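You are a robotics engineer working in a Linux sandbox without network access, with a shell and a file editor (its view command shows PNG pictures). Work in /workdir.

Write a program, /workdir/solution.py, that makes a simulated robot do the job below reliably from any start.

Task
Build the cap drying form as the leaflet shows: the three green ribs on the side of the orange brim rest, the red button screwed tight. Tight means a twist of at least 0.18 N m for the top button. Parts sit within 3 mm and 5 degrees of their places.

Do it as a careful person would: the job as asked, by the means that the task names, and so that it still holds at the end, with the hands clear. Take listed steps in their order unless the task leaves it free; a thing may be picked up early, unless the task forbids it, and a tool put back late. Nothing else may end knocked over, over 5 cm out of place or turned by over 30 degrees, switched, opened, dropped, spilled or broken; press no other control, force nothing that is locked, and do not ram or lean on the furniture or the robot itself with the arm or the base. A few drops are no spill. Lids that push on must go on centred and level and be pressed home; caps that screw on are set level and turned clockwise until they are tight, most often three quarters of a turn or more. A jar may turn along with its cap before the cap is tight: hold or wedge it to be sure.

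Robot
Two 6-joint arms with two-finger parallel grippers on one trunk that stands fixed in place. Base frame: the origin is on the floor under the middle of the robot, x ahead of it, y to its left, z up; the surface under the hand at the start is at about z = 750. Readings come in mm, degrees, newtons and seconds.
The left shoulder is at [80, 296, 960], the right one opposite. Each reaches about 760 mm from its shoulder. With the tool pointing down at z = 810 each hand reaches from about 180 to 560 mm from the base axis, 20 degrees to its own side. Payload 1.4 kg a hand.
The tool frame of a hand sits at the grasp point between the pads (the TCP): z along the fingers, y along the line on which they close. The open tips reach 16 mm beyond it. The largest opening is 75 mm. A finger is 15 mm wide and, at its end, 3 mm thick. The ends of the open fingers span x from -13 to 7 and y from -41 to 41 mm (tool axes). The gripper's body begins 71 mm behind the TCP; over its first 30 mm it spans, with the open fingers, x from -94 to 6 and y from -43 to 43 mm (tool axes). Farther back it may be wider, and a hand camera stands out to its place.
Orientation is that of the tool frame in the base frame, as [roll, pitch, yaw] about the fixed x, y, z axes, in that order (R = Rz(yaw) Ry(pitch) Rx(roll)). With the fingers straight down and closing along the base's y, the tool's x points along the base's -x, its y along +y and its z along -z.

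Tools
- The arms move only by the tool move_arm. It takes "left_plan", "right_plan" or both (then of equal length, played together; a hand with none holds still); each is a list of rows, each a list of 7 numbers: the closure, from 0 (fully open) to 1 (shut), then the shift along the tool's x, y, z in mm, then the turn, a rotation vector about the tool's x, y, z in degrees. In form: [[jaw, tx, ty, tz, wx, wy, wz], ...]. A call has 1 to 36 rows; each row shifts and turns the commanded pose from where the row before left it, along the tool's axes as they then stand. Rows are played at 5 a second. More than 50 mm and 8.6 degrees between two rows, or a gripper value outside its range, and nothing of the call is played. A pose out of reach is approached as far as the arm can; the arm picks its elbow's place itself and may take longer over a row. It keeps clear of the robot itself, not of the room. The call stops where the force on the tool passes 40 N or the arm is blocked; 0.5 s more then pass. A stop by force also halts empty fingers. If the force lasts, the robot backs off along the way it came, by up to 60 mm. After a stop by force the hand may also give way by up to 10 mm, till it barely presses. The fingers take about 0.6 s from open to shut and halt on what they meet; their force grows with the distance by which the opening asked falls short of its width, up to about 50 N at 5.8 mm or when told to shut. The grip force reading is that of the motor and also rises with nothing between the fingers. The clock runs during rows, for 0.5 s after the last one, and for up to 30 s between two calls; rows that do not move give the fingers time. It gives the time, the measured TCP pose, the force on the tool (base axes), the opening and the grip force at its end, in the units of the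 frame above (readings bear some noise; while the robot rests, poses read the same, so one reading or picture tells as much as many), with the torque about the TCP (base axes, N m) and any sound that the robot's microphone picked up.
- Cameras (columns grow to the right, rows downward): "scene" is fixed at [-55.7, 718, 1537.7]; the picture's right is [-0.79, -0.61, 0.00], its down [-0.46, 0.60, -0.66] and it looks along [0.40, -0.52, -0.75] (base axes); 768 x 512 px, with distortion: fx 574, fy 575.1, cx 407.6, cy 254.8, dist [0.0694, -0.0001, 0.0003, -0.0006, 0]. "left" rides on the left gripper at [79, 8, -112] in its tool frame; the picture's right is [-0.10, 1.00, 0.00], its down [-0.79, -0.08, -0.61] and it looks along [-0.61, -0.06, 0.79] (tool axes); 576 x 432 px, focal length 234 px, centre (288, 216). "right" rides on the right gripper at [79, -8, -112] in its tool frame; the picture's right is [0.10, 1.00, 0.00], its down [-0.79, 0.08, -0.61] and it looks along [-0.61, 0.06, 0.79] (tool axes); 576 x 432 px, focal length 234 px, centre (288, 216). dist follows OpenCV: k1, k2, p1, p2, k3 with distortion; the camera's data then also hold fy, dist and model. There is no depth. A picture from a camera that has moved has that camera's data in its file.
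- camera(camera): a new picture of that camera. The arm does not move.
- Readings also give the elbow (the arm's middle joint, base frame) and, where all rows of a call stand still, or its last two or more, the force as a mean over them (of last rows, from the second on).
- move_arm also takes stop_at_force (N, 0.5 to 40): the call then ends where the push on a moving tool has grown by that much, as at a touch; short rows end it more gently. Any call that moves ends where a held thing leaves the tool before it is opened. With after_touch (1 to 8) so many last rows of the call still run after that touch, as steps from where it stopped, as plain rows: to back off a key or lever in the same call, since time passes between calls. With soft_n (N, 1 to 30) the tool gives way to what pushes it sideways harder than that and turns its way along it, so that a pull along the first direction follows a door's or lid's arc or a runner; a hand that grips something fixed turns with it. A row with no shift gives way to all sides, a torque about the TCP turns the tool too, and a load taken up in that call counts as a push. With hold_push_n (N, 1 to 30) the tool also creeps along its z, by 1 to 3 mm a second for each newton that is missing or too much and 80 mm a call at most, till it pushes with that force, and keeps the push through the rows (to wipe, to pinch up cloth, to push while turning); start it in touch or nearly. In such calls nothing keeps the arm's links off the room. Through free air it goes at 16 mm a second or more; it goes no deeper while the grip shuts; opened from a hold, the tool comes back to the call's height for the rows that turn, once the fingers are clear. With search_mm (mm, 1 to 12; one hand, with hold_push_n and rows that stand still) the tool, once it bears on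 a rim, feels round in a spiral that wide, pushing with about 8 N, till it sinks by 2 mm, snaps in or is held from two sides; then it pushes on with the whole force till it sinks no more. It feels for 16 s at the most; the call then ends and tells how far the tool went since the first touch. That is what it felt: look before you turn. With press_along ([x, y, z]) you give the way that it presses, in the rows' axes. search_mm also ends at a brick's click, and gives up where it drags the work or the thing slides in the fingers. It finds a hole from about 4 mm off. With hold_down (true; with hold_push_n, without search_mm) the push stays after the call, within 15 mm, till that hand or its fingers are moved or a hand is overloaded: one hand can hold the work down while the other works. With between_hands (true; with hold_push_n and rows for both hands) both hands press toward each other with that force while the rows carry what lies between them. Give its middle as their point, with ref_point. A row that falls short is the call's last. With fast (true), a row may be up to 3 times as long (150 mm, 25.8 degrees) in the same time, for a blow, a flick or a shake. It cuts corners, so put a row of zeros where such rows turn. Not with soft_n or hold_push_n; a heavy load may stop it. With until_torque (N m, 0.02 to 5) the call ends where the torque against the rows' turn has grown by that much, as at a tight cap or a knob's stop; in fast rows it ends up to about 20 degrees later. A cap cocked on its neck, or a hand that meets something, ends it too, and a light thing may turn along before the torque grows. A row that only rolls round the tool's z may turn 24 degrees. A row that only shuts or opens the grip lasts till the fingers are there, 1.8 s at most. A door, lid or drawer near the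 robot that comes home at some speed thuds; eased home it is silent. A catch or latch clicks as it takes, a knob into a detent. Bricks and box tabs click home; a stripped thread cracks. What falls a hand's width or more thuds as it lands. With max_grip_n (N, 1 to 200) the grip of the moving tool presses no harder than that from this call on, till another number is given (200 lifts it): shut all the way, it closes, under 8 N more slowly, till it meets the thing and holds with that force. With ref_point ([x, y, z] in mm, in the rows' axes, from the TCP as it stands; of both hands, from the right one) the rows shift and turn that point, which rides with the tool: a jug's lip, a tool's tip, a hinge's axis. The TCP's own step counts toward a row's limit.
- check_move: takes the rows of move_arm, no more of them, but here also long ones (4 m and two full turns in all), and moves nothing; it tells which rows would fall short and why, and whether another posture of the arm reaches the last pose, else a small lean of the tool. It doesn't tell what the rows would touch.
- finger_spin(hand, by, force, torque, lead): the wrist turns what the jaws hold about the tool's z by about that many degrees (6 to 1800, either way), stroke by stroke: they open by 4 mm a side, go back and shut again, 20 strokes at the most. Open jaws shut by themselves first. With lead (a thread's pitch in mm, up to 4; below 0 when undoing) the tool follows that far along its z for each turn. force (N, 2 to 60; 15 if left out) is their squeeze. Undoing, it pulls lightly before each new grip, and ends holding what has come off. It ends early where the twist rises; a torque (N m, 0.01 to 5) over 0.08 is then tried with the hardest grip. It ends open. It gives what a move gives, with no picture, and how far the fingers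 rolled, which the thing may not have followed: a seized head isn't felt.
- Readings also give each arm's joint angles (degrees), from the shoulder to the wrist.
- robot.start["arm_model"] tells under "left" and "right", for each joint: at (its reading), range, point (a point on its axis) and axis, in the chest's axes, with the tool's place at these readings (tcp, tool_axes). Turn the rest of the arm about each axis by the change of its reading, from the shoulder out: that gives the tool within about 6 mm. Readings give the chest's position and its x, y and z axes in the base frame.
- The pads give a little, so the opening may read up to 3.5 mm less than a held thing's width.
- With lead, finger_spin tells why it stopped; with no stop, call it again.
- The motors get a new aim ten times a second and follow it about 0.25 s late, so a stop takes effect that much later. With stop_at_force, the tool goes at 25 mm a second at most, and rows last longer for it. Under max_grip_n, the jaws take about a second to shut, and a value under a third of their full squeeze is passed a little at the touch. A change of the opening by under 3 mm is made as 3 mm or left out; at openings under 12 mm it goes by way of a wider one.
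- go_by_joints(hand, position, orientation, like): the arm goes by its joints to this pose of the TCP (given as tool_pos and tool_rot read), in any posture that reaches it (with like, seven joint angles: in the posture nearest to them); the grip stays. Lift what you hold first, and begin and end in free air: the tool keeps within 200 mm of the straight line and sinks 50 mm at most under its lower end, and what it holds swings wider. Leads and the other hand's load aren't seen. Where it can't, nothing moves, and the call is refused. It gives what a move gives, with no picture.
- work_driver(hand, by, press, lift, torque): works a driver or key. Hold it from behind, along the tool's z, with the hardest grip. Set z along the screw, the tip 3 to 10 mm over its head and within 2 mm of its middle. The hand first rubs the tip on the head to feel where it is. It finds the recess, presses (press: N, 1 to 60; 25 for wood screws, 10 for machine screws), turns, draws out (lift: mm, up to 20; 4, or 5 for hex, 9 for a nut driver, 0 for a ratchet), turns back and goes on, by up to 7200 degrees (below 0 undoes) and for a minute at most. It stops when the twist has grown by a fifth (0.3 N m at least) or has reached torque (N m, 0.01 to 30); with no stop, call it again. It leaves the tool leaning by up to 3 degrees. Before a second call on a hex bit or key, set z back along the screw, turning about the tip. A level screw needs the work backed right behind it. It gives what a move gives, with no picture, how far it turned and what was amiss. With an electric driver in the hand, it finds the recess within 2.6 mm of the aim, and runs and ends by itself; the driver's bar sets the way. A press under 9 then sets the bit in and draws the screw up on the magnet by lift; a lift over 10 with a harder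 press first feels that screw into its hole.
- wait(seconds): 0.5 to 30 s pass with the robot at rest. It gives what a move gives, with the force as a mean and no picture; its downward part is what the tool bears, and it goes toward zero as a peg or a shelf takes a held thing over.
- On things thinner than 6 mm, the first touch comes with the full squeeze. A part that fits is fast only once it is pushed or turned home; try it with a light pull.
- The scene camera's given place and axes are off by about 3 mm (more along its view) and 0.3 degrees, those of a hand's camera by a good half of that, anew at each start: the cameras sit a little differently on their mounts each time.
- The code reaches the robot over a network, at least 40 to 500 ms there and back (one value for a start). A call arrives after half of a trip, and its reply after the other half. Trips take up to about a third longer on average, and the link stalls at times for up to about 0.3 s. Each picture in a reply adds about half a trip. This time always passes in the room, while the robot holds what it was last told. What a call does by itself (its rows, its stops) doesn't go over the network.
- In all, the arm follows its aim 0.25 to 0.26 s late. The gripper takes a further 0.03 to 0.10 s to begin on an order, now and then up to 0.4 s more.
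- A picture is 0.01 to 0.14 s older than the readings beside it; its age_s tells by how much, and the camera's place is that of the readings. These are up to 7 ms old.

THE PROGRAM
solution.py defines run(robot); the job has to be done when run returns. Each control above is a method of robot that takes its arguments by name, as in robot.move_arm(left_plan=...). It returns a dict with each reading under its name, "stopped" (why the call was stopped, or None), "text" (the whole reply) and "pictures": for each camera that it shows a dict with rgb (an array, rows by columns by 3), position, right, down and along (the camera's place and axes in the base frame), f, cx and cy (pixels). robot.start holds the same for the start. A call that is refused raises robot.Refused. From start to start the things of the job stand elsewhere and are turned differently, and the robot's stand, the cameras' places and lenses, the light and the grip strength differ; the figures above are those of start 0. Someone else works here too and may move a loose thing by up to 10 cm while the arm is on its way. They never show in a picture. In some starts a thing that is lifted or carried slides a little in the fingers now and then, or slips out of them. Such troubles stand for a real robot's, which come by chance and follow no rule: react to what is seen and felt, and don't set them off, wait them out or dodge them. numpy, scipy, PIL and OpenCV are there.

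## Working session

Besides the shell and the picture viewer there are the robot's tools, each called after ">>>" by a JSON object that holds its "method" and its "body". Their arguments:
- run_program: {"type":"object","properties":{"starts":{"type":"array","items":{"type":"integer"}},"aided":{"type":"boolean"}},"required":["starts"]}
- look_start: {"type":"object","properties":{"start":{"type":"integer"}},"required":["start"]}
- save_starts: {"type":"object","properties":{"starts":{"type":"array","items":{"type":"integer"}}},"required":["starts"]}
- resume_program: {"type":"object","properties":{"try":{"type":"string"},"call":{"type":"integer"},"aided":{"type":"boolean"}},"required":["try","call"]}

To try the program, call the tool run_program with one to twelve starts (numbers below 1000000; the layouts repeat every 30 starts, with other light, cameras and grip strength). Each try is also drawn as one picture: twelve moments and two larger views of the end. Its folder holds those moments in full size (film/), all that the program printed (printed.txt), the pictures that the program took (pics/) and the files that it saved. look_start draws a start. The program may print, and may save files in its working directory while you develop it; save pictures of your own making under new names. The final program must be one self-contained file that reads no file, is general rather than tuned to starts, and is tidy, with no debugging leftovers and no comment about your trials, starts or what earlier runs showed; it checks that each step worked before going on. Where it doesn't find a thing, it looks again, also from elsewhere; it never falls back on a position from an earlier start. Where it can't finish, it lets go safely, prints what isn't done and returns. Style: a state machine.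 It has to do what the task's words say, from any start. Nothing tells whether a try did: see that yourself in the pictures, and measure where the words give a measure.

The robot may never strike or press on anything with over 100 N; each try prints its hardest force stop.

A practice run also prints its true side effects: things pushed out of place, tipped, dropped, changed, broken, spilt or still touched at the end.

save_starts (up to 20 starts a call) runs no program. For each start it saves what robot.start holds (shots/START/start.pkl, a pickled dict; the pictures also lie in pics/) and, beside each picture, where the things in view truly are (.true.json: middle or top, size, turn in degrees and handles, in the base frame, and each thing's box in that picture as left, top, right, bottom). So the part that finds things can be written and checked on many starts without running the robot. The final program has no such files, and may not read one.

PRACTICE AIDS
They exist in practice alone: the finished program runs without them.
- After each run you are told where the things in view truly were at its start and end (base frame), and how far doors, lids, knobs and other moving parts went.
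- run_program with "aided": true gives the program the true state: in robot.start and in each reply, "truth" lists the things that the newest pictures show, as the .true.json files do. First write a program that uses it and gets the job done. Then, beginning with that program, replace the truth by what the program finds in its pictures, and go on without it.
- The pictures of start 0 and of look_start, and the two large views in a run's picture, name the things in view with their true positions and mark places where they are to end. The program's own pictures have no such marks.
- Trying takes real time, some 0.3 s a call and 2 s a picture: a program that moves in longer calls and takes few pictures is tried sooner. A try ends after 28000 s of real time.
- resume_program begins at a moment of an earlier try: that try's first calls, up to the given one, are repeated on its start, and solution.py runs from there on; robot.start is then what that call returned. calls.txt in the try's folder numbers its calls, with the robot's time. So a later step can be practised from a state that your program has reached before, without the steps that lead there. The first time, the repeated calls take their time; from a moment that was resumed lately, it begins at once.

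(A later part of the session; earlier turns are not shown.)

```bash
cd /workdir; cat src/70_job.py
```

```text
# ---------------------------------------------------------------- the job

THINGS = ['board', 'plate', 'brim', 'foot', 'sleeve', 'disc', 'collar', 'button'] + RIBS
STEPS = ['sleeve', 'brim', 'collar', 'plate', 'green', 'yellow', 'disc', 'button']
STATIONS = [(380, -70), (520, -20), (450, 200), (430, 420), (560, 320), (560, 100), (560, -200), (340, -200),
            (330, 110), (380, 560), (660, 0)]
RACK_SHIFTS = [tr(0, 45 * k, 0) for k in (0, 1, -1)]
SEARCH_RADII = [0, 0, 0.7, 1.2, 1.2, 2, 2, 3]
THREAD_PITCH, SNUG_TORQUE, TIGHT_TORQUE = 1.25, 0.1, 0.25
MAX_TROUBLES, MAX_DRAGS, MAX_STROKES = 8, 6, 40
FREE = 99.0


class Lost(Trouble):
    """A thing is not where it was believed to be."""

    def __init__(self, name):
        super().__init__(f'the {name} is not where it was')
        self.name = name


def opening(name):
    """The point of a part that meets its place first."""
    return np.array([TAB_MIDDLE, 0, -TAB_LENGTH] if is_rib(name) else [0., 0, 0])


class Job:
    """The state machine. Each state is a method that returns the next one."""

    def __init__(self, robot):
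        self.robot, self.world = robot, World(robot.start)
        self.eyes = Eyes(robot, self.world)
        self.arms = {hand: Arm(robot, self.world, hand) for hand in SIDE}
        self.lenses = {hand: Picture(hand, robot.start['pictures'][hand]) for hand in SIDE}
        self.move, self.placed, self.drags, self.strokes = None, {}, 0, 0
        self.troubles, self.failed, self.trouble = collections.Counter(), collections.Counter(), None
        # Things to be found: where to look first, what rides on them, and which may lie in any way.
        self.clues, self.doubted, self.strayed = [], set(), set()
        self.riders = {'board': [(name, 'board', holder) for name, holder in zip(RIBS, HOLDERS)]}

    def run(self, state):
        while state:
            try:
                state = state()
            except Trouble as trouble:
                self.trouble = str(trouble)
                if isinstance(trouble, Lost):
                    self.doubted.add(trouble.name)
                    self.clues.append(self.middle(trouble.name))
                if self.move:
                    self.failed[grip_key(*self.move[1:4])] += 1
                self.troubles[len(self.placed)] += 1
                state = self.recover if self.troubles[len(self.placed)] <= MAX_TROUBLES else self.give_up

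    # ------------------------------------------------------------ finding the things

    def begin(self):
        for arm in self.arms.values():
            arm.send([arm.joints - [0, 12, 0, 0, 0, 0]])
            arm.anchor()
        for arm in self.arms.values():
            arm.park()
        return self.survey

    def middle(self, name):
        return apply(self.world.pose(name), self.world.shape[name].points.mean(0))

    def held(self):
        return next((name for name, parent in self.world.parent.items() if parent in SIDE), None)

    def look(self, hand, *names):
        """Takes a picture with a hand's camera. Returns the fits of the named things."""
        return self.eyes.update(self.eyes.picture(hand), names)

    def sight(self, hand, name):
        """Looks at a thing that should be before the hand. Returns the picture, or None if the thing is hidden."""
        picture = self.eyes.picture(hand)
        fit, = self.eyes.update(picture, [name])
        if fit and not good(fit):
            raise Lost(name)
        return fit and picture

    def overlook(self, point, hands=None, distances=(360, 410, 460, 510)):
        """A picture of a place on the table from above, or None if no hand gets there."""
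        busy = self.world.parent.get(self.held())
        for hand in hands or sorted(SIDE, key=lambda hand: SIDE[hand] * (120 - point[1]) + 300 * (hand == busy)):
            room = Room(self.world, hand, ignore=[OTHER[hand]])
            for q in viewpoints(room, np.r_[point[:2], BOARD_Z], distances, (66, 56, 76, 46), (0, 25, -25), (20,)):
                self.arms[OTHER[hand]].park()
                self.arms[hand].travel(q)
                return self.eyes.picture(hand)
        return None

    def observe(self, hand, point, names, doubt):
        """Brings a free hand's camera to where it tells most about these things."""
        for q in best_viewpoints(self.world, self.lenses[hand], point, names, doubt)[:4]:
            if Room(self.world, hand).path(self.arms[hand].joints, q):
                return self.arms[hand].travel(q)

    def lose(self, name):
        """Forgets where a thing is, but not what rides on it."""
        world = self.world
        riders = [part for part in THINGS if part in world.parent and part != name
                  and name in (world.parent[part], world.holder(part))]
        if riders:
            self.riders[name] = [(part, world.parent[part], inv(world.pose(name)) @ world.pose(part)) for part in riders]
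        self.clues.append(self.middle(name))
        self.strayed.add(name)
        self.placed.pop(name, None)
        world.forget(name)

    def missing(self):
        riding = [part for riders in self.riders.values() for part, _, _ in riders]
        return [name for name in THINGS if name not in self.world.parent and name not in riding]

    def check_things(self, picture):
        """Follows the loose and the doubted things in a picture, and forgets those that are gone."""
        world = self.world
        for name in sorted(THINGS, key=lambda name: world.parent.get(name) is not None):
            if name in world.parent and (world.parent[name] is None or name in self.doubted - {self.held()}):
                if name == 'board' and name in self.riders:
                    self.eyes.reconsider(picture, name, RACK_SHIFTS, sideways(name, 2, 0.5))
                elif world.parent[name] is None:
                    world.loosen(name, sideways(name, 1.5, 0.5))
                fit, = self.eyes.update(picture, [name])
                if good(fit):
                    self.doubted.discard(name)
                    if name in SQUARE_PARTS and 'brim' not in self.placed or name == 'plate' and name not in self.placed:
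                        self.eyes.tell_turn(picture, name)
                elif fit or name in self.doubted:
                    self.doubted.discard(name)
                    self.lose(name)

    def find(self, picture, name):
        shape = Shape().include(shape_of(name), np.eye(4))
        for part, _, T in self.riders.get(name, []):
            shape.include(shape_of(part), T)
        poses, spread = resting_poses(name, name in self.strayed)
        if len(shape.solids) > len(shape_of(name).solids) and name == 'foot':
            poses = [poses[0] @ rz(angle) for angle in range(0, 360, 8)]
        if self.eyes.search(picture, name, poses, spread, shape) and (name in ('board', 'foot', 'plate') or name in self.strayed):
            self.clues.append(self.middle(name))

    def survey(self):
        """Looks round until everything is found."""
        world = self.world
        for count in range(3 * len(STATIONS)):
            if not self.clues and not self.missing():
                break
            if count == 6:
                self.strayed.update(self.missing())
            if self.clues and not (self.missing() and count < 4 and not self.strayed | self.doubted):
                place = self.clues.pop()
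            else:
                place = STATIONS[count % len(STATIONS)]
            picture = self.overlook(place)
            if picture:
                self.check_things(picture)
                for name in self.missing():
                    self.find(picture, name)
        if self.missing():
            raise Trouble('not found: ' + ', '.join(self.missing()))
        for name, riders in self.riders.items():
            world.shape[name] = shape_of(name)
            for part, parent, T in riders:
                world.put(part, world.pose(name) @ T, [0.6, 0.3, 0.2, 0.5, 0.3, 0.5], parent)
        self.riders, self.doubted = {}, set()
        return self.plan

    # ------------------------------------------------------------ deciding what to do next

    def rib_slots(self, colour):
        """The slots that ribs of a colour belong in: the green ones face the brim rest."""
        ahead = yaw(self.world.pose('brim')) - yaw(self.world.pose('plate'))
        return [k for k in range(8) if (abs(wrap(45 * k - ahead)) < 67) == (colour == 'green')]

    def to_do(self, step):
        """The parts of a step of the leaflet that are not yet in their places."""
        if not is_rib(step):
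            return [] if step in self.placed else [step]
        slots = self.rib_slots(step) if {'brim', 'plate'} <= set(self.placed) & set(self.world.parent) else []
        return [name for name in RIBS if kind(name) == step and self.placed.get(name) not in slots]

    def plan_rib(self, colour):
        ribs, free = self.to_do(colour), [k for k in range(8) if k not in self.placed.values()]
        targets = [k for k in self.rib_slots(colour) if k in free]
        if self.held():
            ribs = [self.held()]
        elif self.move and self.move.onward in targets and self.move.name in self.placed:
            ribs, targets = [self.move.name], [self.move.onward]
        return RibPlanner(self.world, ribs[0], self.failed).next_move(ribs, targets, free)

    def plan(self):
        world = self.world
        step = next((step for step in STEPS if self.to_do(step)), None)
        if step is None:
            return self.finish
        astray = np.linalg.norm(world.pose('foot')[:3, 3] - work_spot(world))
        if not self.held() and self.drags < MAX_DRAGS and astray > (30 if self.drags else 0) and plan_drag(world):
            return self.take_post
        if is_rib(step):
            self.move = self.plan_rib(step)
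        else:
            name = self.held() or step
            ways = grips(world, name, self.failed)
            self.move = (name == step and plan_stacking(world, name, ways) or plan_parking(world, name, ways, True)
                         or self.held() and plan_parking(world, name, ways, False))
        if not self.move:
            self.clues.append(self.middle(self.to_do(step)[0]))
            raise Trouble(f'no way to bring the {step} part to its place')
        return self.carry if self.held() else self.pick

    # ------------------------------------------------------------ drawing the foot within good reach

    def take_post(self):
        world = self.world
        self.drags += 1
        self.move = plan_drag(world)
        hand = self.move.hand
        arm = self.arms[hand]
        self.arms[OTHER[hand]].park()
        arm.jaws(55)
        for back in (70, 50):
            arm.travel_to(world.pose('foot') @ self.move.grasp @ tr(0, 0, -back))
            picture = self.sight(hand, 'foot')
            if picture and 'brim' not in self.placed:
                self.eyes.tell_turn(picture, 'foot')
            self.move = plan_drag(world, [hand], square=True)
            if not self.move:
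                raise Trouble('the post is out of reach')
        arm.travel_to(world.pose('foot') @ self.move.grasp @ tr(0, 0, -45))
        for back in (22, 0):
            self.sight(hand, 'foot')
            arm.slide(world.pose('foot') @ self.move.grasp @ tr(0, 0, -back))
        if not 9 < arm.jaws(0, max_grip_n=200) < 18:
            raise Lost('foot')
        return self.drag

    def drag(self):
        world, move = self.world, self.move
        arm = self.arms[move.hand]
        level = arm.pose[2, 3]
        for _ in range(6):
            end = move.seat @ move.grasp
            end[2, 3] = arm.pose[2, 3]
            way = (end - arm.pose)[:3, 3]
            if np.linalg.norm(way) < 15 and abs(to_vec(end @ inv(arm.pose))[5]) < 6 or end[2, 3] > level + 20:
                break
            path = [arm.joints] * 3 + arm.line(blend(arm.pose, end, min(1, 60 / np.linalg.norm(way))), 6, arm.pose)
            force = FOOT_DRAG * normalised(way) + [0, 0, FOOT_PULL]
            arm.follow([q + arm.bias + share * arm.lead(q, force) for share, q in itertools.zip_longest(
                [0, 0.5] + [1] * len(path) + [0.7, 0.3, 0], path, fillvalue=path[-1])])
        arm.guide([arm.joints], trust=0)
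        held = arm.pose @ inv(move.grasp)
        T = tr(*apply(held, [0, 0, move.grasp[2, 3]])[:2], TABLE_Z) @ rz(heading(held[:3, 1]) - 90)
        world.put('foot', T, [15, 15, 0.3, 0.1, 0.1, 5])
        world.confine('foot', move.hand, T, T @ tr(0, 0, move.grasp[2, 3]) @ rz(yaw(move.grasp)), [12, 1.5, FREE, FREE, FREE, 1])
        self.eyes.votes.pop('foot', None)
        arm.jaws(45)
        self.look(move.hand, 'foot')
        self.withdraw(arm, 55)
        self.sight(move.hand, 'foot')
        return self.plan

    # ------------------------------------------------------------ bringing a part to its place

    def grasp_pose(self, above=0.0):
        return tr(0, 0, above) @ self.world.pose(self.move.name) @ self.move.grasp

    def target(self, offset):
        """The tool pose that brings the held part to this offset from its seat."""
        world, move = self.world, self.move
        return world.pose(move.parent) @ move.seat @ offset @ inv(world.pose(move.name)) @ world.pose(move.hand)

    def offset(self):
        """How the part's opening lies off its place: shift (mm) and turn (degrees)."""
        world, move = self.world, self.move
        at = tr(opening(move.name))
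        return to_vec(inv(world.pose(move.parent) @ move.seat @ at) @ world.pose(move.name) @ at)

    def misfit(self, world):
        """The doubt, in millimetres, about where the part's opening is relative to its place."""
        name = self.move.name
        cover = world.doubt(name, self.move.parent, world.pose(name) @ tr(opening(name)))
        weights = [0.5 if is_rib(name) else 1, 1, 0.3, 0.3, 0.3, 0.2 if PERIOD.get(kind(name), 360) else 0]
        return math.sqrt(np.diag(cover) @ np.square(weights))

    def gate(self):
        """How far over its seat the held part is when it begins to go in."""
        move = self.move
        if is_rib(move.name):
            return TAB_LENGTH
        return (STUD_TOP if move.name in ('disc', 'button') else SHOULDER) - move.seat[2, 3]

    def close_on(self, name, **options):
        """Shuts the jaws on a part; it moves with the hand from then on."""
        world, move = self.world, self.move
        arm = self.arms[move.hand]
        if abs(arm.jaws(0, **options) + 1 - GRIP_WIDTH[kind(name)]) > 3.5:
            raise Lost(name)
        world.rebase(name, move.hand)
        self.placed.pop(name, None)

    def withdraw(self, arm, distance=45):
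        """Takes an open hand away from what it held, the way that leaves it most room."""
        room, T = Room(self.world, arm.hand), arm.pose
        ways = [normalised(np.array([0, 0, up]) - back * T[:3, 2]) for up, back in ((1, 0), (1, 1), (0, 1), (-0.4, 1))]

        def roominess(way):
            readings = [self.world.reading_for(arm.hand, tr(way * distance * share) @ T) for share in (0.25, 0.5, 1)]
            return sum(-99 if joint_margin(q) < 2 else room.gap(q, 20) for q in readings)

        arm.slide(tr(max(ways, key=roominess) * distance) @ T, step=8)

    def pick(self):
        world, move = self.world, self.move
        arm, name = self.arms[move.hand], move.name
        self.arms[OTHER[move.hand]].park()
        arm.jaws(wide_open(name))
        arm.travel_to(self.grasp_pose(rise(name)))
        world.loosen(name, sideways(name, 1.5, 1))
        picture = self.sight(move.hand, name)
        if not picture:
            picture = self.overlook(self.middle(name), [move.hand], (230, 280, 340, 400))
            if not (picture and good(*self.eyes.update(picture, [name]))):
                raise Lost(name)
            arm.travel_to(self.grasp_pose(rise(name)))
        if name == 'plate' and self.eyes.tell_turn(picture, name):
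            return self.plan
        arm.slide(self.grasp_pose(rise(name) / 2))
        self.sight(move.hand, name)
        for _ in range(2):
            arm.slide(self.grasp_pose(), trust=0.3)
            self.look(move.hand, name)
            if np.abs(to_vec(inv(arm.pose) @ self.grasp_pose())).max() < 1.2:
                break
        self.close_on(name, max_grip_n=200)
        world.loosen(name, [0.4, 2, 0.4, 3, 1, 3], arm.pose)
        world.confine(name, move.hand, arm.pose @ inv(move.grasp), arm.pose, [FREE, 0.15, FREE, 0.3, FREE, 0.3])
        if move.way_in is None:
            return self.lower
        arm.slide(tr(0, 0, 32) @ arm.pose)
        return self.carry

    def carry(self):
        world, move = self.world, self.move
        arm = self.arms[move.hand]
        self.arms[OTHER[move.hand]].park()
        self.look(move.hand, move.name)
        arm.travel_to(self.target(move.way_in))
        if abs(world.width[move.hand] + 1 - GRIP_WIDTH[kind(move.name)]) > 4:
            raise Trouble(f'the {move.name} has slipped')
        world.loosen(move.name, [0.7, 0, 0.7, 0, 1.5, 0], arm.pose)
        if move.parent == 'board':
            self.look(move.hand, move.name, 'board')
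            return self.lower
        world.loosen(move.parent, [0.2, 0.2, 0, 0.2, 0.2, 0.5] if is_rib(move.name) else sideways('foot', 0.3, 0.2))
        return self.align

    def hover(self, height, cameras, rounds):
        """Holds the part this far over its seat, as exactly as these cameras tell."""
        move = self.move
        for _ in range(rounds):
            self.arms[move.hand].slide(self.target(tr(0, 0, height)))
            self.watch(cameras)
            if np.abs(self.offset() - [0, 0, height, 0, 0, 0]).max() < 1:
                break

    def watch(self, cameras):
        """Looks at the held part and its place."""
        move = self.move
        self.world.loosen(move.name, [0.2, 0, 0.2, 0, 0.3, 0], self.arms[move.hand].pose)
        fits = [self.look(camera, move.parent, move.name)[0] for camera in cameras]
        if any(fits) and not any(map(good, fits)):
            raise Lost(self.world.holder(move.parent))

    def align(self):
        world, move = self.world, self.move
        cameras = [move.hand]
        self.watch(cameras)
        if self.misfit(world) > 0.55:
            cameras.append(OTHER[move.hand])
            point = (world.pose(move.parent) @ move.seat @ tr(opening(move.name) + [0, 0, self.gate()]))[:3, 3]
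            self.observe(cameras[1], point, [move.name, move.parent], self.misfit)
            self.watch(cameras[::-1])
        if move.seat[2, 3] < SHOULDER and not is_rib(move.name):
            self.hover(STUD_TOP + 6 - move.seat[2, 3], cameras, 1)
        self.hover(self.gate() + 4, cameras, 3)
        return self.insert

    def press(self, shift, radius=0.0):
        """Aims the held part at this shift from its seat, and then round a circle about that."""
        arm, twist = self.arms[self.move.hand], radius * (self.move.name in ('brim', 'plate'))
        round_ = [tr(shift + radius * unit(angle)) @ rz(twist * unit(1.5 * angle)[1]) for angle in range(0, 720, 45)]
        arm.guide(arm.line(self.target(tr(shift)), 4)
                  + arm.readings([self.target(T) for T in (round_ if radius else []) + [tr(shift)]]), trust=0)

    def insert(self):
        """Feels the part into its place, leading its aim sideways against what the soft joints let it miss."""
        name, gate, lead, radii = self.move.name, self.gate(), np.zeros(2), list(SEARCH_RADII)
        while self.offset()[2] > max(gate - 7, 1.5):
            before = self.offset()[2]
            self.press(np.r_[lead, min(before, gate) - 5], radii[0])
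            lead -= 0.7 * self.offset()[:2]
            if name == 'button':
                return self.screw
            if self.offset()[2] > before - 2:
                radii.pop(0)
            if not radii:
                raise Trouble(f'the {name} does not go on')
        return self.lower

    def lower(self):
        move, stalls = self.move, 0
        while self.offset()[2] > move.lift + (4 if move.lift else 0.8) and stalls < 3:
            before = self.offset()[2]
            self.press(np.r_[0, 0, max(before - 40, move.lift or -3)], 0.7 * stalls)
            stalls += self.offset()[2] > before - 1
        if self.offset()[2] > move.lift + 8:
            raise Trouble(f'the {move.name} sticks on its way down')
        return self.release

    def release(self):
        world, move = self.world, self.move
        arm = self.arms[move.hand]
        self.arms[OTHER[move.hand]].park()
        arm.jaws(GRIP_WIDTH[kind(move.name)] + (10 if is_rib(move.name) else 16))
        seat = world.pose(move.parent) @ move.seat
        if move.parent == 'board':
            world.put(move.name, seat, [4, 4, 1, 0.3, 0.3, 3])
            self.eyes.votes.pop(move.name, None)
        else:
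            world.put(move.name, seat, [0.7, 0.7, 2, 1.5, 1.5, 1], move.parent)
        self.withdraw(arm)
        return self.plan if move.parent == 'board' else self.verify

    def verify(self):
        """Checks that the part sits in its place, from elsewhere if it isn't well seen from here."""
        world, move = self.world, self.move
        name, hand = move.name, move.hand

        def doubt(belief):
            return math.sqrt(belief.doubt(name, move.parent, belief.pose(name))[2, 2])

        if not good(self.look(hand, move.parent, name)[1]) or doubt(world) > 0.9:
            self.observe(hand, self.middle(name), [move.parent, name], doubt)
            picture = self.eyes.picture(hand)
            if not good(self.eyes.update(picture, [move.parent, name])[1]):
                self.eyes.reconsider(picture, name, [tr(0, 0, up) for up in np.arange(0, move.lift + 20, 6)], [0, 0, 3, 1, 1, 0])
                if not good(*self.eyes.update(picture, [name])):
                    raise Lost(name)
        offset = self.offset()
        if abs(offset[2]) > 2 or np.hypot(offset[3], offset[4]) > 4:
            self.move = move._replace(way_in=None)
            raise Trouble(f'the {name} is not fully down')
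        seat = world.pose(move.parent) @ move.seat
        world.confine(name, move.parent, seat, seat, [0.4, 0.3, 0.5, 0.5, 0.5, 1])
        self.placed[name] = move.slot
        return self.plan

    # ------------------------------------------------------------ the button

    def swing(self, T, sense):
        """Poses from T on round the post, as far as the hand gets, following the thread when turning clockwise."""
        foot, room, poses = self.world.pose('foot'), empty_room(self.world, self.move.hand, 42, ['button']), [T]
        for angle in range(5, 176, 5):
            pose = foot @ tr(0, 0, min(sense, 0) * THREAD_PITCH * angle / 360) @ rz(sense * angle) @ inv(foot) @ T
            if strain(room, tr(0, 0, 4) @ pose) == math.inf:
                break
            poses.append(pose)
        return poses

    def twist(self, poses, torque):
        """Turns the held button through these tool poses, bearing on it lightly. Returns whether it resisted."""
        arm = self.arms[self.move.hand]
        stop = arm.send([q + arm.bias + arm.lead(q, [0, 0, -2]) for q in arm.readings(poses)], until_torque=torque)
        arm.guide([arm.joints], trust=0)
        return bool(stop)

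    def screw(self):
        """One clockwise stroke with a light grip."""
        world, move = self.world, self.move
        self.arms[OTHER[move.hand]].park()
        self.arms[move.hand].jaws(0, max_grip_n=12)
        self.strokes += 1
        if self.strokes > MAX_STROKES:
            raise Trouble('the button does not get tight')
        offset = self.offset()
        snug = self.twist(self.swing(self.target(tr(0, 0, offset[2]) @ rz(offset[5])), -1), SNUG_TORQUE)
        self.look(move.hand, 'foot', 'disc', 'button')
        return self.tighten if snug and self.offset()[2] < 2 else self.regrip

    def regrip(self):
        world, move = self.world, self.move
        arm = self.arms[move.hand]
        arm.jaws(42)
        world.rebase('button', 'foot')
        world.loosen('button', [0.3, 0.3, 0.5, 0.5, 0.5, 0])
        arm.guide(arm.readings(self.swing(arm.pose, 1)[::-1][::2][::-1]), shaking=False)
        self.look(move.hand, 'foot', 'disc', 'button')
        seat = world.pose('foot') @ tr(0, 0, (inv(world.pose('foot')) @ world.pose('button'))[2, 3])
        arm.slide(seat @ rz(heading((inv(seat) @ arm.pose)[:3, 1]) - heading(move.grasp[:3, 1])) @ move.grasp)
        self.close_on('button', max_grip_n=12)
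        return self.screw

    def tighten(self):
        return self.finish

    # ------------------------------------------------------------ trouble, and the end

    def recover(self):
        """Gets the hands clear, and has a new look at things."""
        world, move, name = self.world, self.move, self.held()
        if name:
            arm = self.arms[world.parent[name]]
            if abs(world.width[arm.hand] + 1 - GRIP_WIDTH[kind(name)]) > 4:
                self.lose(name)
            elif move and move.parent in world.parent and np.hypot(*self.offset()[:2]) < 15:
                offset = self.offset()
                arm.slide(self.target(tr(0, 0, max(offset[2], self.gate() + 4))), trust=0)
                arm.slide(self.target(move.way_in), trust=0.3)
        for arm in self.arms.values():
            if arm.hand not in world.parent.values():
                if arm.opening == 0:
                    arm.jaws(world.width[arm.hand] + 20)
                if Room(world, arm.hand).gap(arm.joints) < 12:
                    self.withdraw(arm)
        if move and move.way_in is None and move.name != 'foot' and move.name in world.parent:
            return self.pick
        if not self.clues and 'foot' in world.parent:
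            self.clues.append(self.middle('foot'))
        return self.survey

    def finish(self):
        for arm in self.arms.values():
            arm.park()
        print('The form is built.')

    def give_up(self):
        print(f'Stopped: {self.trouble}. Not done:', ', '.join(step for step in STEPS if self.to_do(step)))


def run(robot):
    job = Job(robot)
    job.run(job.begin)
```

```bash
cd /workdir; cat src/00_head.py src/60_arms.py src/65_plans.py src/67_views.py
```

```text
"""Builds the cap drying form."""
import collections
import copy
import functools
import itertools
import math

import cv2
import numpy as np
from scipy.optimize import linear_sum_assignment
from scipy.sparse.csgraph import dijkstra
from scipy.spatial import ConvexHull
from scipy.spatial.transform import Rotation


# ---------------------------------------------------------------- moving the arms

STIFFNESS = np.array([80., 80, 80, 10, 10, 10])  # of the joints, N m a radian
PLAY = np.array([0.33, 0.6, 0.45, 0.55, 0.48, 0.36])  # how far friction holds a joint off its aim, degrees
TREMOR, DYING_TREMOR = 1.5, [1.5, 1.5, 1.5, 1.3, 1.1, 0.9, 0.7, 0.5, 0]
SIGNS = np.array(list(itertools.product((1, -1), repeat=6)))
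MAX_OPENING = 75.0
PARKED = {hand: ik(hand, tool([250, 430 * side, 1050], 30 * side, 30)) for hand, side in SIDE.items()}


class Trouble(Exception):
    """A step didn't work."""


class Arm:
    """One arm. Keeps track of its aim, and of how far weight holds each joint off that aim."""

    def __init__(self, robot, world, hand):
        self.robot, self.world, self.hand, self.reply = robot, world, hand, robot.start
        self.opening, self.bias = MAX_OPENING, np.zeros(6)
        self.resync()

    @property
    def joints(self):
        return self.world.joints[self.hand]

    @property
    def pose(self):
        return self.world.pose(self.hand)

    def resync(self):
        self.aim, self.commanded = self.joints, fk(self.hand, self.joints)

    def take_in(self, reply):
        self.reply = reply
        self.world.follow(reply, self.hand)

    def anchor(self):
        """Makes the present pose the arm's aim. For free air only."""
        T = fk(self.hand, self.joints)
        try:
            reply = self.robot.go_by_joints(hand=self.hand, position=T[:3, 3].tolist(), orientation=Rotation.from_matrix(
                T[:3, :3]).as_euler('xyz', degrees=True).tolist())
        except self.robot.Refused:
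            return
        self.resync()
        self.take_in(reply)

    def send(self, aims, **options):
        """Plays joint aims as rows. Returns why they were cut short, or None."""
        steps = [self.aim]
        for aim in aims:
            last = steps[-1]
            step = to_vec(inv(fk(self.hand, last)) @ fk(self.hand, aim))
            n = int(max(np.linalg.norm(step[:3]) / 46, np.linalg.norm(step[3:]) / 8)) + 1
            steps += [last + (aim - last) * k / n for k in range(1, n + 1)]
        for first in range(1, len(steps), 36):
            rows, commanded = [], self.commanded
            for aim in steps[first:first + 36]:
                step = to_vec(inv(commanded) @ fk(self.hand, aim))
                step = np.r_[step[:3].round(1), step[3:].round(2)]  # as finely as the robot takes them
                rows.append([1 - self.opening / MAX_OPENING] + step.tolist())
                commanded = commanded @ from_vec(step)
            try:
                reply = self.robot.move_arm(**{self.hand + '_plan': rows}, **options)
            except self.robot.Refused as refusal:
                raise Trouble(f'a move was refused: {refusal}')
            self.aim, self.commanded = aim, commanded
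            self.take_in(reply)
            if reply['stopped'] or 'out of reach' in reply['text']:
                self.resync()
                return reply['stopped'] or 'out of reach'
        return None

    def follow(self, aims):
        stop = self.send(aims)
        if stop:
            raise Trouble(f'the {self.hand} arm was stopped: {stop}')

    def guide(self, path, trust=0.7, shaking=True):
        """Follows these readings. A tremor, on the way or only at its end, keeps the joints from sticking.
        By the share trust, what they miss in the end is put down to weight."""
        shifts = jacobian(self.hand, chain(self.hand, path[-1]))[:3] @ (SIGNS * PLAY).T
        tremor = PLAY * SIGNS[np.linalg.norm(shifts, axis=0).argmin()]
        sizes = [TREMOR * shaking] * len(path) + DYING_TREMOR
        self.follow([q + self.bias + size * (-1) ** k * tremor
                     for k, (size, q) in enumerate(itertools.zip_longest(sizes, path, fillvalue=path[-1]))])
        self.bias = np.clip(self.bias + trust * (self.aim - self.joints - self.bias), -4, 4)

    def lead(self, q, force):
        """How far the joints' aims have to be ahead of the readings q for the tool to exert this force."""
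        return np.degrees(np.degrees(jacobian(self.hand, chain(self.hand, q))[:3].T) @ force / 1000 / STIFFNESS)

    def readings(self, poses):
        """The joint readings for these true poses of the tool."""
        path = [self.world.reading_for(self.hand, T) for T in poses]
        if min(map(joint_margin, path)) < 1:
            raise Trouble(f'a pose is beyond the reach of the {self.hand} arm')
        return path

    def line(self, goal, step, start=None):
        """Readings along the straight way to this true pose of the tool, from where it is aimed."""
        start = self.world.true_tool(self.hand, self.aim - self.bias) if start is None else start
        move = to_vec(inv(start) @ goal)
        n = int(max(np.linalg.norm(move[:3]), 3 * np.linalg.norm(move[3:])) / step) + 1
        return self.readings([blend(start, goal, k / n) for k in range(1, n + 1)])

    def slide(self, goal, step=5.0, trust=0.7):
        self.guide(self.line(goal, step), trust)

    def travel(self, goal, room=None):
        """Goes to these joint readings through free room, the more slowly the nearer it is to anything."""
        room = room or Room(self.world, self.hand)
        path = room.path(self.joints, goal)
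        if path is None:
            raise Trouble(f'no free way for the {self.hand} arm')
        rows, last = [], fk(self.hand, self.joints)
        for q, ahead in zip(path, path[1:]):
            step, pace = to_vec(inv(last) @ fk(self.hand, ahead)), np.clip(room.gap(q) / 60, 0.25, 1)
            if max(np.linalg.norm(step[:3]) / 38, np.linalg.norm(step[3:]) / 7) > pace:
                last = fk(self.hand, q)
                rows.append(q)
        self.guide(rows + [goal], 0.9, shaking=False)

    def travel_to(self, T, room=None):
        self.travel(self.readings([T])[0], room)

    def park(self):
        if np.abs(self.joints - PARKED[self.hand]).max() > 4:
            self.travel(PARKED[self.hand])

    def jaws(self, opening, **options):
        """Opens or shuts the jaws where the arm stands. Returns the opening then read."""
        self.opening = float(np.clip(opening, 0, MAX_OPENING))
        self.send([self.aim] * 2, **options)
        return self.world.width[self.hand]

# ---------------------------------------------------------------- choosing hands and grasps

GRIP_WIDTH = {'foot': 12.0, 'sleeve': 27.8, 'brim': 29.4, 'collar': 32.0, 'plate': 29.2, 'green': 5.9, 'yellow': 5.9,
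              'disc': 51.8, 'button': 27.6}
TIP_FLOOR = {'sleeve': 20.0, 'brim': 3.7, 'plate': PLATE_THICKNESS}
SLOTS = [tr(0, 0, PLATE_THICKNESS) @ rz(45 * k) for k in range(8)]
RIB_WAYS_IN = [tr(14, 0, 36), tr(8, 0, 22)]
RELAY_COST = 60.0
# Places for setting a part down, in the rib board's frame: on the table beside it, and on it.
PARKING_SPOTS = [(x, y, z) for xs, z in (((-150, -200, -250, -300), 0), ((-60, 0, 60), 8)) for x in xs for y in (-60, 0, 60, 120)]

# grasp: the tool in the part's frame; seat: the part's place on its parent; way_in: where it is brought to first,
# from the seat; lift: how far over the seat it has to be let go; slot, onward: a rib's slot, and its next one.
Move = collections.namedtuple('Move', 'cost name hand grasp parent seat way_in lift slot onward', defaults=(0, None, None))
Grip = collections.namedtuple('Grip', 'cost hand grasp')


def cheapest(moves):
    return min((move for move in moves if move and move.cost < math.inf), key=lambda move: move.cost, default=None)


def wide_open(name):
    return min(GRIP_WIDTH[kind(name)] + (22 if is_rib(name) else 30), MAX_OPENING)


def rise(name):
    """How far over its grasp the open hand waits."""
    return 42 if is_rib(name) else 38


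def grasps(name):
    """(cost, tool pose in the part's frame), leaving out those that a turn of the part's own symmetry gives."""
    if is_rib(name):
        return [(abs(tilt - 10) / 30 + z / 12 - 5, tool([x, 0, z], azimuth, tilt))
                for azimuth in (0, 180) for tilt in range(-20, 41, 10) for x, z in ((56, 60), (50, 74))]
    return [(0.0, tool([-4, 0, TIP_FLOOR.get(name, 0) + 2.5 + unit(tilt) @ [16, 7, 0]], 0, tilt))
            for tilt in (12, 20, 28, 36, 42, 48, 54, 62)]


def symmetries(name):
    return [rz(angle) for angle in range(0, 360, 360 if is_rib(name) else 90 if name in ('brim', 'plate') else 20)]


def strain(room, T, need=3.5):
    """How awkward a tool pose is for the arm; infinite if it can't be taken with this much room to spare."""
    if joint_margin(ik(room.hand, T)) < -4:
        return math.inf
    q = room.world.reading_for(room.hand, T)
    margin = joint_margin(q)
    if margin < 5 or q[2] < 33 or abs(q[4] - 90) > 70:
        return math.inf
    gap = room.gap(q, 25)
    return math.inf if gap < need else 3 * need / gap + 10 / margin + 15 / (q[2] - 26) + ((q[4] - 90) / 60) ** 2


def total_strain(room, poses):
    total = 0.0
    for T, need in poses:
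        total += strain(room, T, need)
        if total == math.inf:
            break
    return total


def pick_strain(room, name, T):
    return total_strain(room, [(tr(0, 0, 3) @ T, 3.5), (tr(0, 0, rise(name)) @ T, 8)])


def empty_room(world, hand, width, ignore=()):
    """The room round an empty hand while the other one is out of the way."""
    return Room(world, hand, ignore=(OTHER[hand], *ignore), width=width, load=[])


def lowest_lift(room, T, top):
    """How near to the tool pose T the hand can come down along the post."""
    lift = top
    while lift > 0 and strain(room, tr(0, 0, max(lift - 7, 0) + 3) @ T) < math.inf:
        lift = max(lift - 7, 0)
    return lift


def grip_key(name, hand, grasp):
    return name, hand, round(lean(grasp @ FLIP))


def grips(world, name, failed):
    """The ways to take a part where it lies, dearer for each time they have failed; or the way it is held."""
    source, found = world.pose(name), []
    if world.parent[name] in SIDE:
        return [Grip(0.0, world.parent[name], inv(source) @ world.pose(world.parent[name]))]
    for hand in SIDE:
        room = empty_room(world, hand, wide_open(name))
        for _, grasp in grasps(name):
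            found.append(cheapest(Grip(pick_strain(room, name, source @ S @ grasp) + 4 * failed[grip_key(name, hand, grasp)],
                                       hand, S @ grasp) for S in symmetries(name)))
    return [grip for grip in found if grip]


@functools.lru_cache(maxsize=None)
def body_of(name):
    return np.vstack([cloud_of(solid, 10) for solid in shape_of(name).solids])


def plan_stacking(world, name, ways):
    """The best of these ways to bring a part onto the post; or None."""
    foot, height, moves = world.pose('foot'), SEAT_HEIGHT[name], []
    around = empty_room(world, 'left', 0, [name] + [part for part in world.parent if world.holder(part) == 'foot'])
    rooms = {hand: empty_room(world, hand, GRIP_WIDTH[name], [name]) for hand in SIDE}
    way_in, entry = STUD_TOP + 18 - height, max(SHOULDER - height, 0)
    for (cost, hand, grasp), S in itertools.product(ways, symmetries(name)):
        seat = tr(0, 0, height) @ S
        T = foot @ seat @ grasp
        more = total_strain(rooms[hand], [(tr(0, 0, way_in) @ T, 8), (tr(0, 0, entry + 3) @ T, 3.5)])
        if more < math.inf and around.points_gap(apply(foot @ seat, body_of(name))) > 10:
            moves.append(Move(cost + more, name, hand, grasp, 'foot', seat, tr(0, 0, way_in), entry))
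    best = None
    for move in sorted(moves, key=lambda move: move.cost):
        if best is None or move.cost < best.cost:
            lift = lowest_lift(rooms[move.hand], foot @ move.seat @ move.grasp, move.lift)
            if best is None or move.cost + lift / 12 < best.cost:
                best = move._replace(cost=move.cost + lift / 12, lift=lift)
    return best


def plan_parking(world, name, ways, onward):
    """The best of these ways to set a part down on a free spot; with onward, one from which it gets onto the post."""
    board, places = world.pose('board'), []
    around = empty_room(world, 'left', 0, [name, 'left'])
    around.floor = 0
    around.keep_above(BOARD_Z)
    for spot, S in itertools.product(PARKING_SPOTS, turns(name, 45)):
        points = apply(tr(spot) @ S, body_of(name))
        x, y = points[:, 0], points[:, 1]
        level = np.abs(x).max() < 97 and y.max() < 160 if spot[2] else -350 < x.min() and x.max() < -112
        if level and around.points_gap(apply(board, points)) > 25:
            places.append(tr(spot) @ S)
    rooms = {hand: empty_room(world, hand, wide_open(name), [name]) for hand in SIDE}
    spins = symmetries(name)[::2] if not PERIOD.get(name, 360) else [np.eye(4)]
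    for place in sorted(places, key=lambda place: np.linalg.norm((board @ place)[:2, 3] - [440, 150])):
        move = cheapest(Move(cost + pick_strain(rooms[hand], name, board @ place @ S @ grasp), name, hand, grasp, 'board',
                             place @ S, tr(0, 0, rise(name))) for cost, hand, grasp in ways for S in spins)
        if move:
            twin = world.twin()
            twin.put(name, board @ move.seat, np.zeros(6))
            if not onward or plan_stacking(twin, name, grips(twin, name, collections.Counter())):
                return move
    return None


class RibPlanner:
    """Which rib goes into which slot, and how. A slot that no grasp reaches directly is served by way of another."""

    def __init__(self, world, name, failed):
        self.world, self.name, self.failed, self.grasps = world, name, failed, grasps(name)
        self.open_rooms = {hand: empty_room(world, hand, wide_open(name)) for hand in SIDE}
        if world.parent[name] in SIDE:
            self.grasps = [(0.0, grips(world, name, failed)[0].grasp)]

    def picks(self, name, T=None):
        """The cost of taking a rib where it is, or at the pose T, for each hand and grasp."""
        if T is None and self.world.parent[name] in SIDE:
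            return np.array([[0 if hand == self.world.parent[name] else math.inf] for hand in SIDE])
        T = self.world.pose(name) if T is None else T
        return np.array([[cost + pick_strain(self.open_rooms[hand], name, T @ grasp) + 4 * self.failed[grip_key(name, hand, grasp)]
                          for cost, grasp in self.grasps] for hand in SIDE])

    def places(self, slot, filled):
        """The cost of setting a rib into a slot between the filled ones, for each hand, grasp and way in."""
        plate = self.world.pose('plate')
        costs = []
        for hand in SIDE:
            room = empty_room(self.world, hand, 16)
            room.add([(plate @ SLOTS[k], SHAPES['green'].solids[0]) for k in filled if k != slot])
            for _, grasp in self.grasps:
                seated = strain(room, plate @ SLOTS[slot] @ grasp)
                costs.append([seated + (seated < math.inf and strain(room, plate @ SLOTS[slot] @ way @ grasp, 6) + 2 * k)
                              for k, way in enumerate(RIB_WAYS_IN)])
        return np.reshape(costs, (len(SIDE), len(self.grasps), -1))

    def move(self, name, picks, slot, places):
        costs = picks[..., None] + places
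        hand, grasp, way = np.unravel_index(costs.argmin(), costs.shape)
        return Move(costs.min(), name, list(SIDE)[hand], self.grasps[grasp][1], 'plate', SLOTS[slot], RIB_WAYS_IN[way],
                    slot=slot)

    def relay(self, name, picks, target, free):
        """The first of two moves that bring a rib into the target slot by way of a free one."""
        last, moves = self.places(target, []), []
        for slot in set(free) - {target}:
            first = self.move(name, picks, slot, self.places(slot, []))
            if first.cost < math.inf:
                onward = (self.picks(name, self.world.pose('plate') @ SLOTS[slot])[..., None] + last).min()
                moves.append(first._replace(cost=first.cost + onward, onward=target))
        return cheapest(moves)

    def next_move(self, ribs, targets, free):
        """The first move of the best way to fill the target slots with these ribs, the hardest first; or None."""
        picks = [self.picks(name) for name in ribs]
        crowded = [self.places(slot, targets) for slot in targets]
        direct = [[self.move(name, pick, slot, places) for slot, places in zip(targets, crowded)]
                  for name, pick in zip(ribs, picks)]
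        costs = np.array([[min(move.cost, RELAY_COST) for move in row] for row in direct])
        for i, j in sorted(zip(*linear_sum_assignment(costs)), key=lambda pair: -costs[pair]):
            move = direct[i][j] if costs[i, j] < RELAY_COST else self.relay(ribs[i], picks[i], targets[j], free)
            if move:
                return move
        return None


FOOT_PULL, FOOT_DRAG = 11.0, 4.0  # newtons: upward, so that the foot slides without tipping, and along the way


def work_spot(world):
    """Where the foot should stand: between the boards, and so near that the hands reach all round the form."""
    spot = apply(world.pose('board'), [-235, -125, 0])
    spot[0] = max(spot[0], 300, arm_base('left')[0] + math.sqrt(max(320 ** 2 - (spot[1] - arm_base('left')[1]) ** 2, 0)))
    return np.r_[spot[:2], TABLE_Z]


def plan_drag(world, hands=SIDE, square=False):
    """The best way to draw the foot to the work spot by its post; or None.
    With square, the jaws go onto the post's faces as they are believed to be turned."""
    foot, spot, options = world.pose('foot'), work_spot(world), []
    stack = [part for part in world.parent if world.holder(part) == 'foot']
    around = empty_room(world, 'left', 0, stack + ['left'])
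    riders = [apply(inv(foot) @ world.pose(part), body_of(part)) for part in stack if part != 'foot']
    goals = [goal for goal in (tr(spot) @ rz(bearing('left', spot) + turn_) for turn_ in range(0, 360, 90))
             if all(around.points_gap(apply(blend(foot, goal, share), points)) > 10 for points in riders for share in (0.5, 1))]
    for hand in hands:
        room, moved = empty_room(world, hand, 45, ['foot']), empty_room(world, hand, 45, stack)
        ahead = bearing(hand, foot[:3, 3]) - yaw(foot)
        azimuths = range(0, 360, 90) if square else [ahead + turn_ for turn_ in (-20, 0, 20)]
        for azimuth, tilt in itertools.product(azimuths, (35, 45, 55)):
            grasp = rz(azimuth) @ tool([1, 0, STUD_TOP - 48 / unit(tilt)[0]], 0, tilt)
            cost = total_strain(room, [(foot @ grasp, 10), (foot @ grasp @ tr(0, 0, -60), 15)]) + (hand == 'right')
            for goal in goals if cost < math.inf else []:
                more = total_strain(moved, [(tr(0, 0, 40) @ T @ grasp, 15) for T in (foot, goal)] + [(goal @ grasp, 15)])
                options.append(Move(cost + more + abs(wrap(yaw(goal) - yaw(foot))) / 20, 'foot', hand, grasp, None, goal, None))
    return cheapest(options)

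# ---------------------------------------------------------------- choosing viewpoints

CAMERA_DIP = 52.4


def viewing(world, hand, point, azimuth, depression, distance, off_axis):
    """The tool pose from which the hand's camera sees a point, so far off its axis away from the fingers."""
    T = tool([0, 0, 0], azimuth, CAMERA_DIP - depression + off_axis)
    eye = np.asarray(point) - apply(rz(azimuth) @ ry(depression), [distance, 0, 0])
    return tr(eye - apply(T, world.mount[hand][:3, 3])) @ T


def viewpoints(room, point, distances, depressions, turns_, off_axes):
    """Joint readings in free room from which the hand's camera faces the point."""
    world, hand = room.world, room.hand
    for distance, depression, turn_, off_axis in itertools.product(distances, depressions, turns_, off_axes):
        T = viewing(world, hand, point, bearing(hand, point) + turn_, depression, distance, off_axis)
        if T[0, 3] > 200 and (T @ world.mount[hand])[0, 3] > 170 and joint_margin(ik(hand, T)) > 0:
            q = world.reading_for(hand, T)
            if joint_margin(q) > 4 and q[2] > 32 and room.gap(q, TRAVEL_GAP) >= TRAVEL_GAP:
                yield q


def best_viewpoints(world, lens, point, names, doubt):
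    """Viewpoints for the camera that took the picture lens, in the order of how little doubt they would leave."""
    rated = []
    for q in viewpoints(Room(world, lens.name), point, (190, 250, 330), (0, 15, 35, 55), range(-60, 61, 20), (18, 30)):
        twin = world.twin()
        twin.turn_joints(lens.name, q)
        twin.foresee(lens, names)
        rated.append((doubt(twin) * (1 + np.abs(q - world.joints[lens.name]).max() / 600), q))
    return [q for _, q in sorted(rated, key=lambda entry: entry[0])]
```

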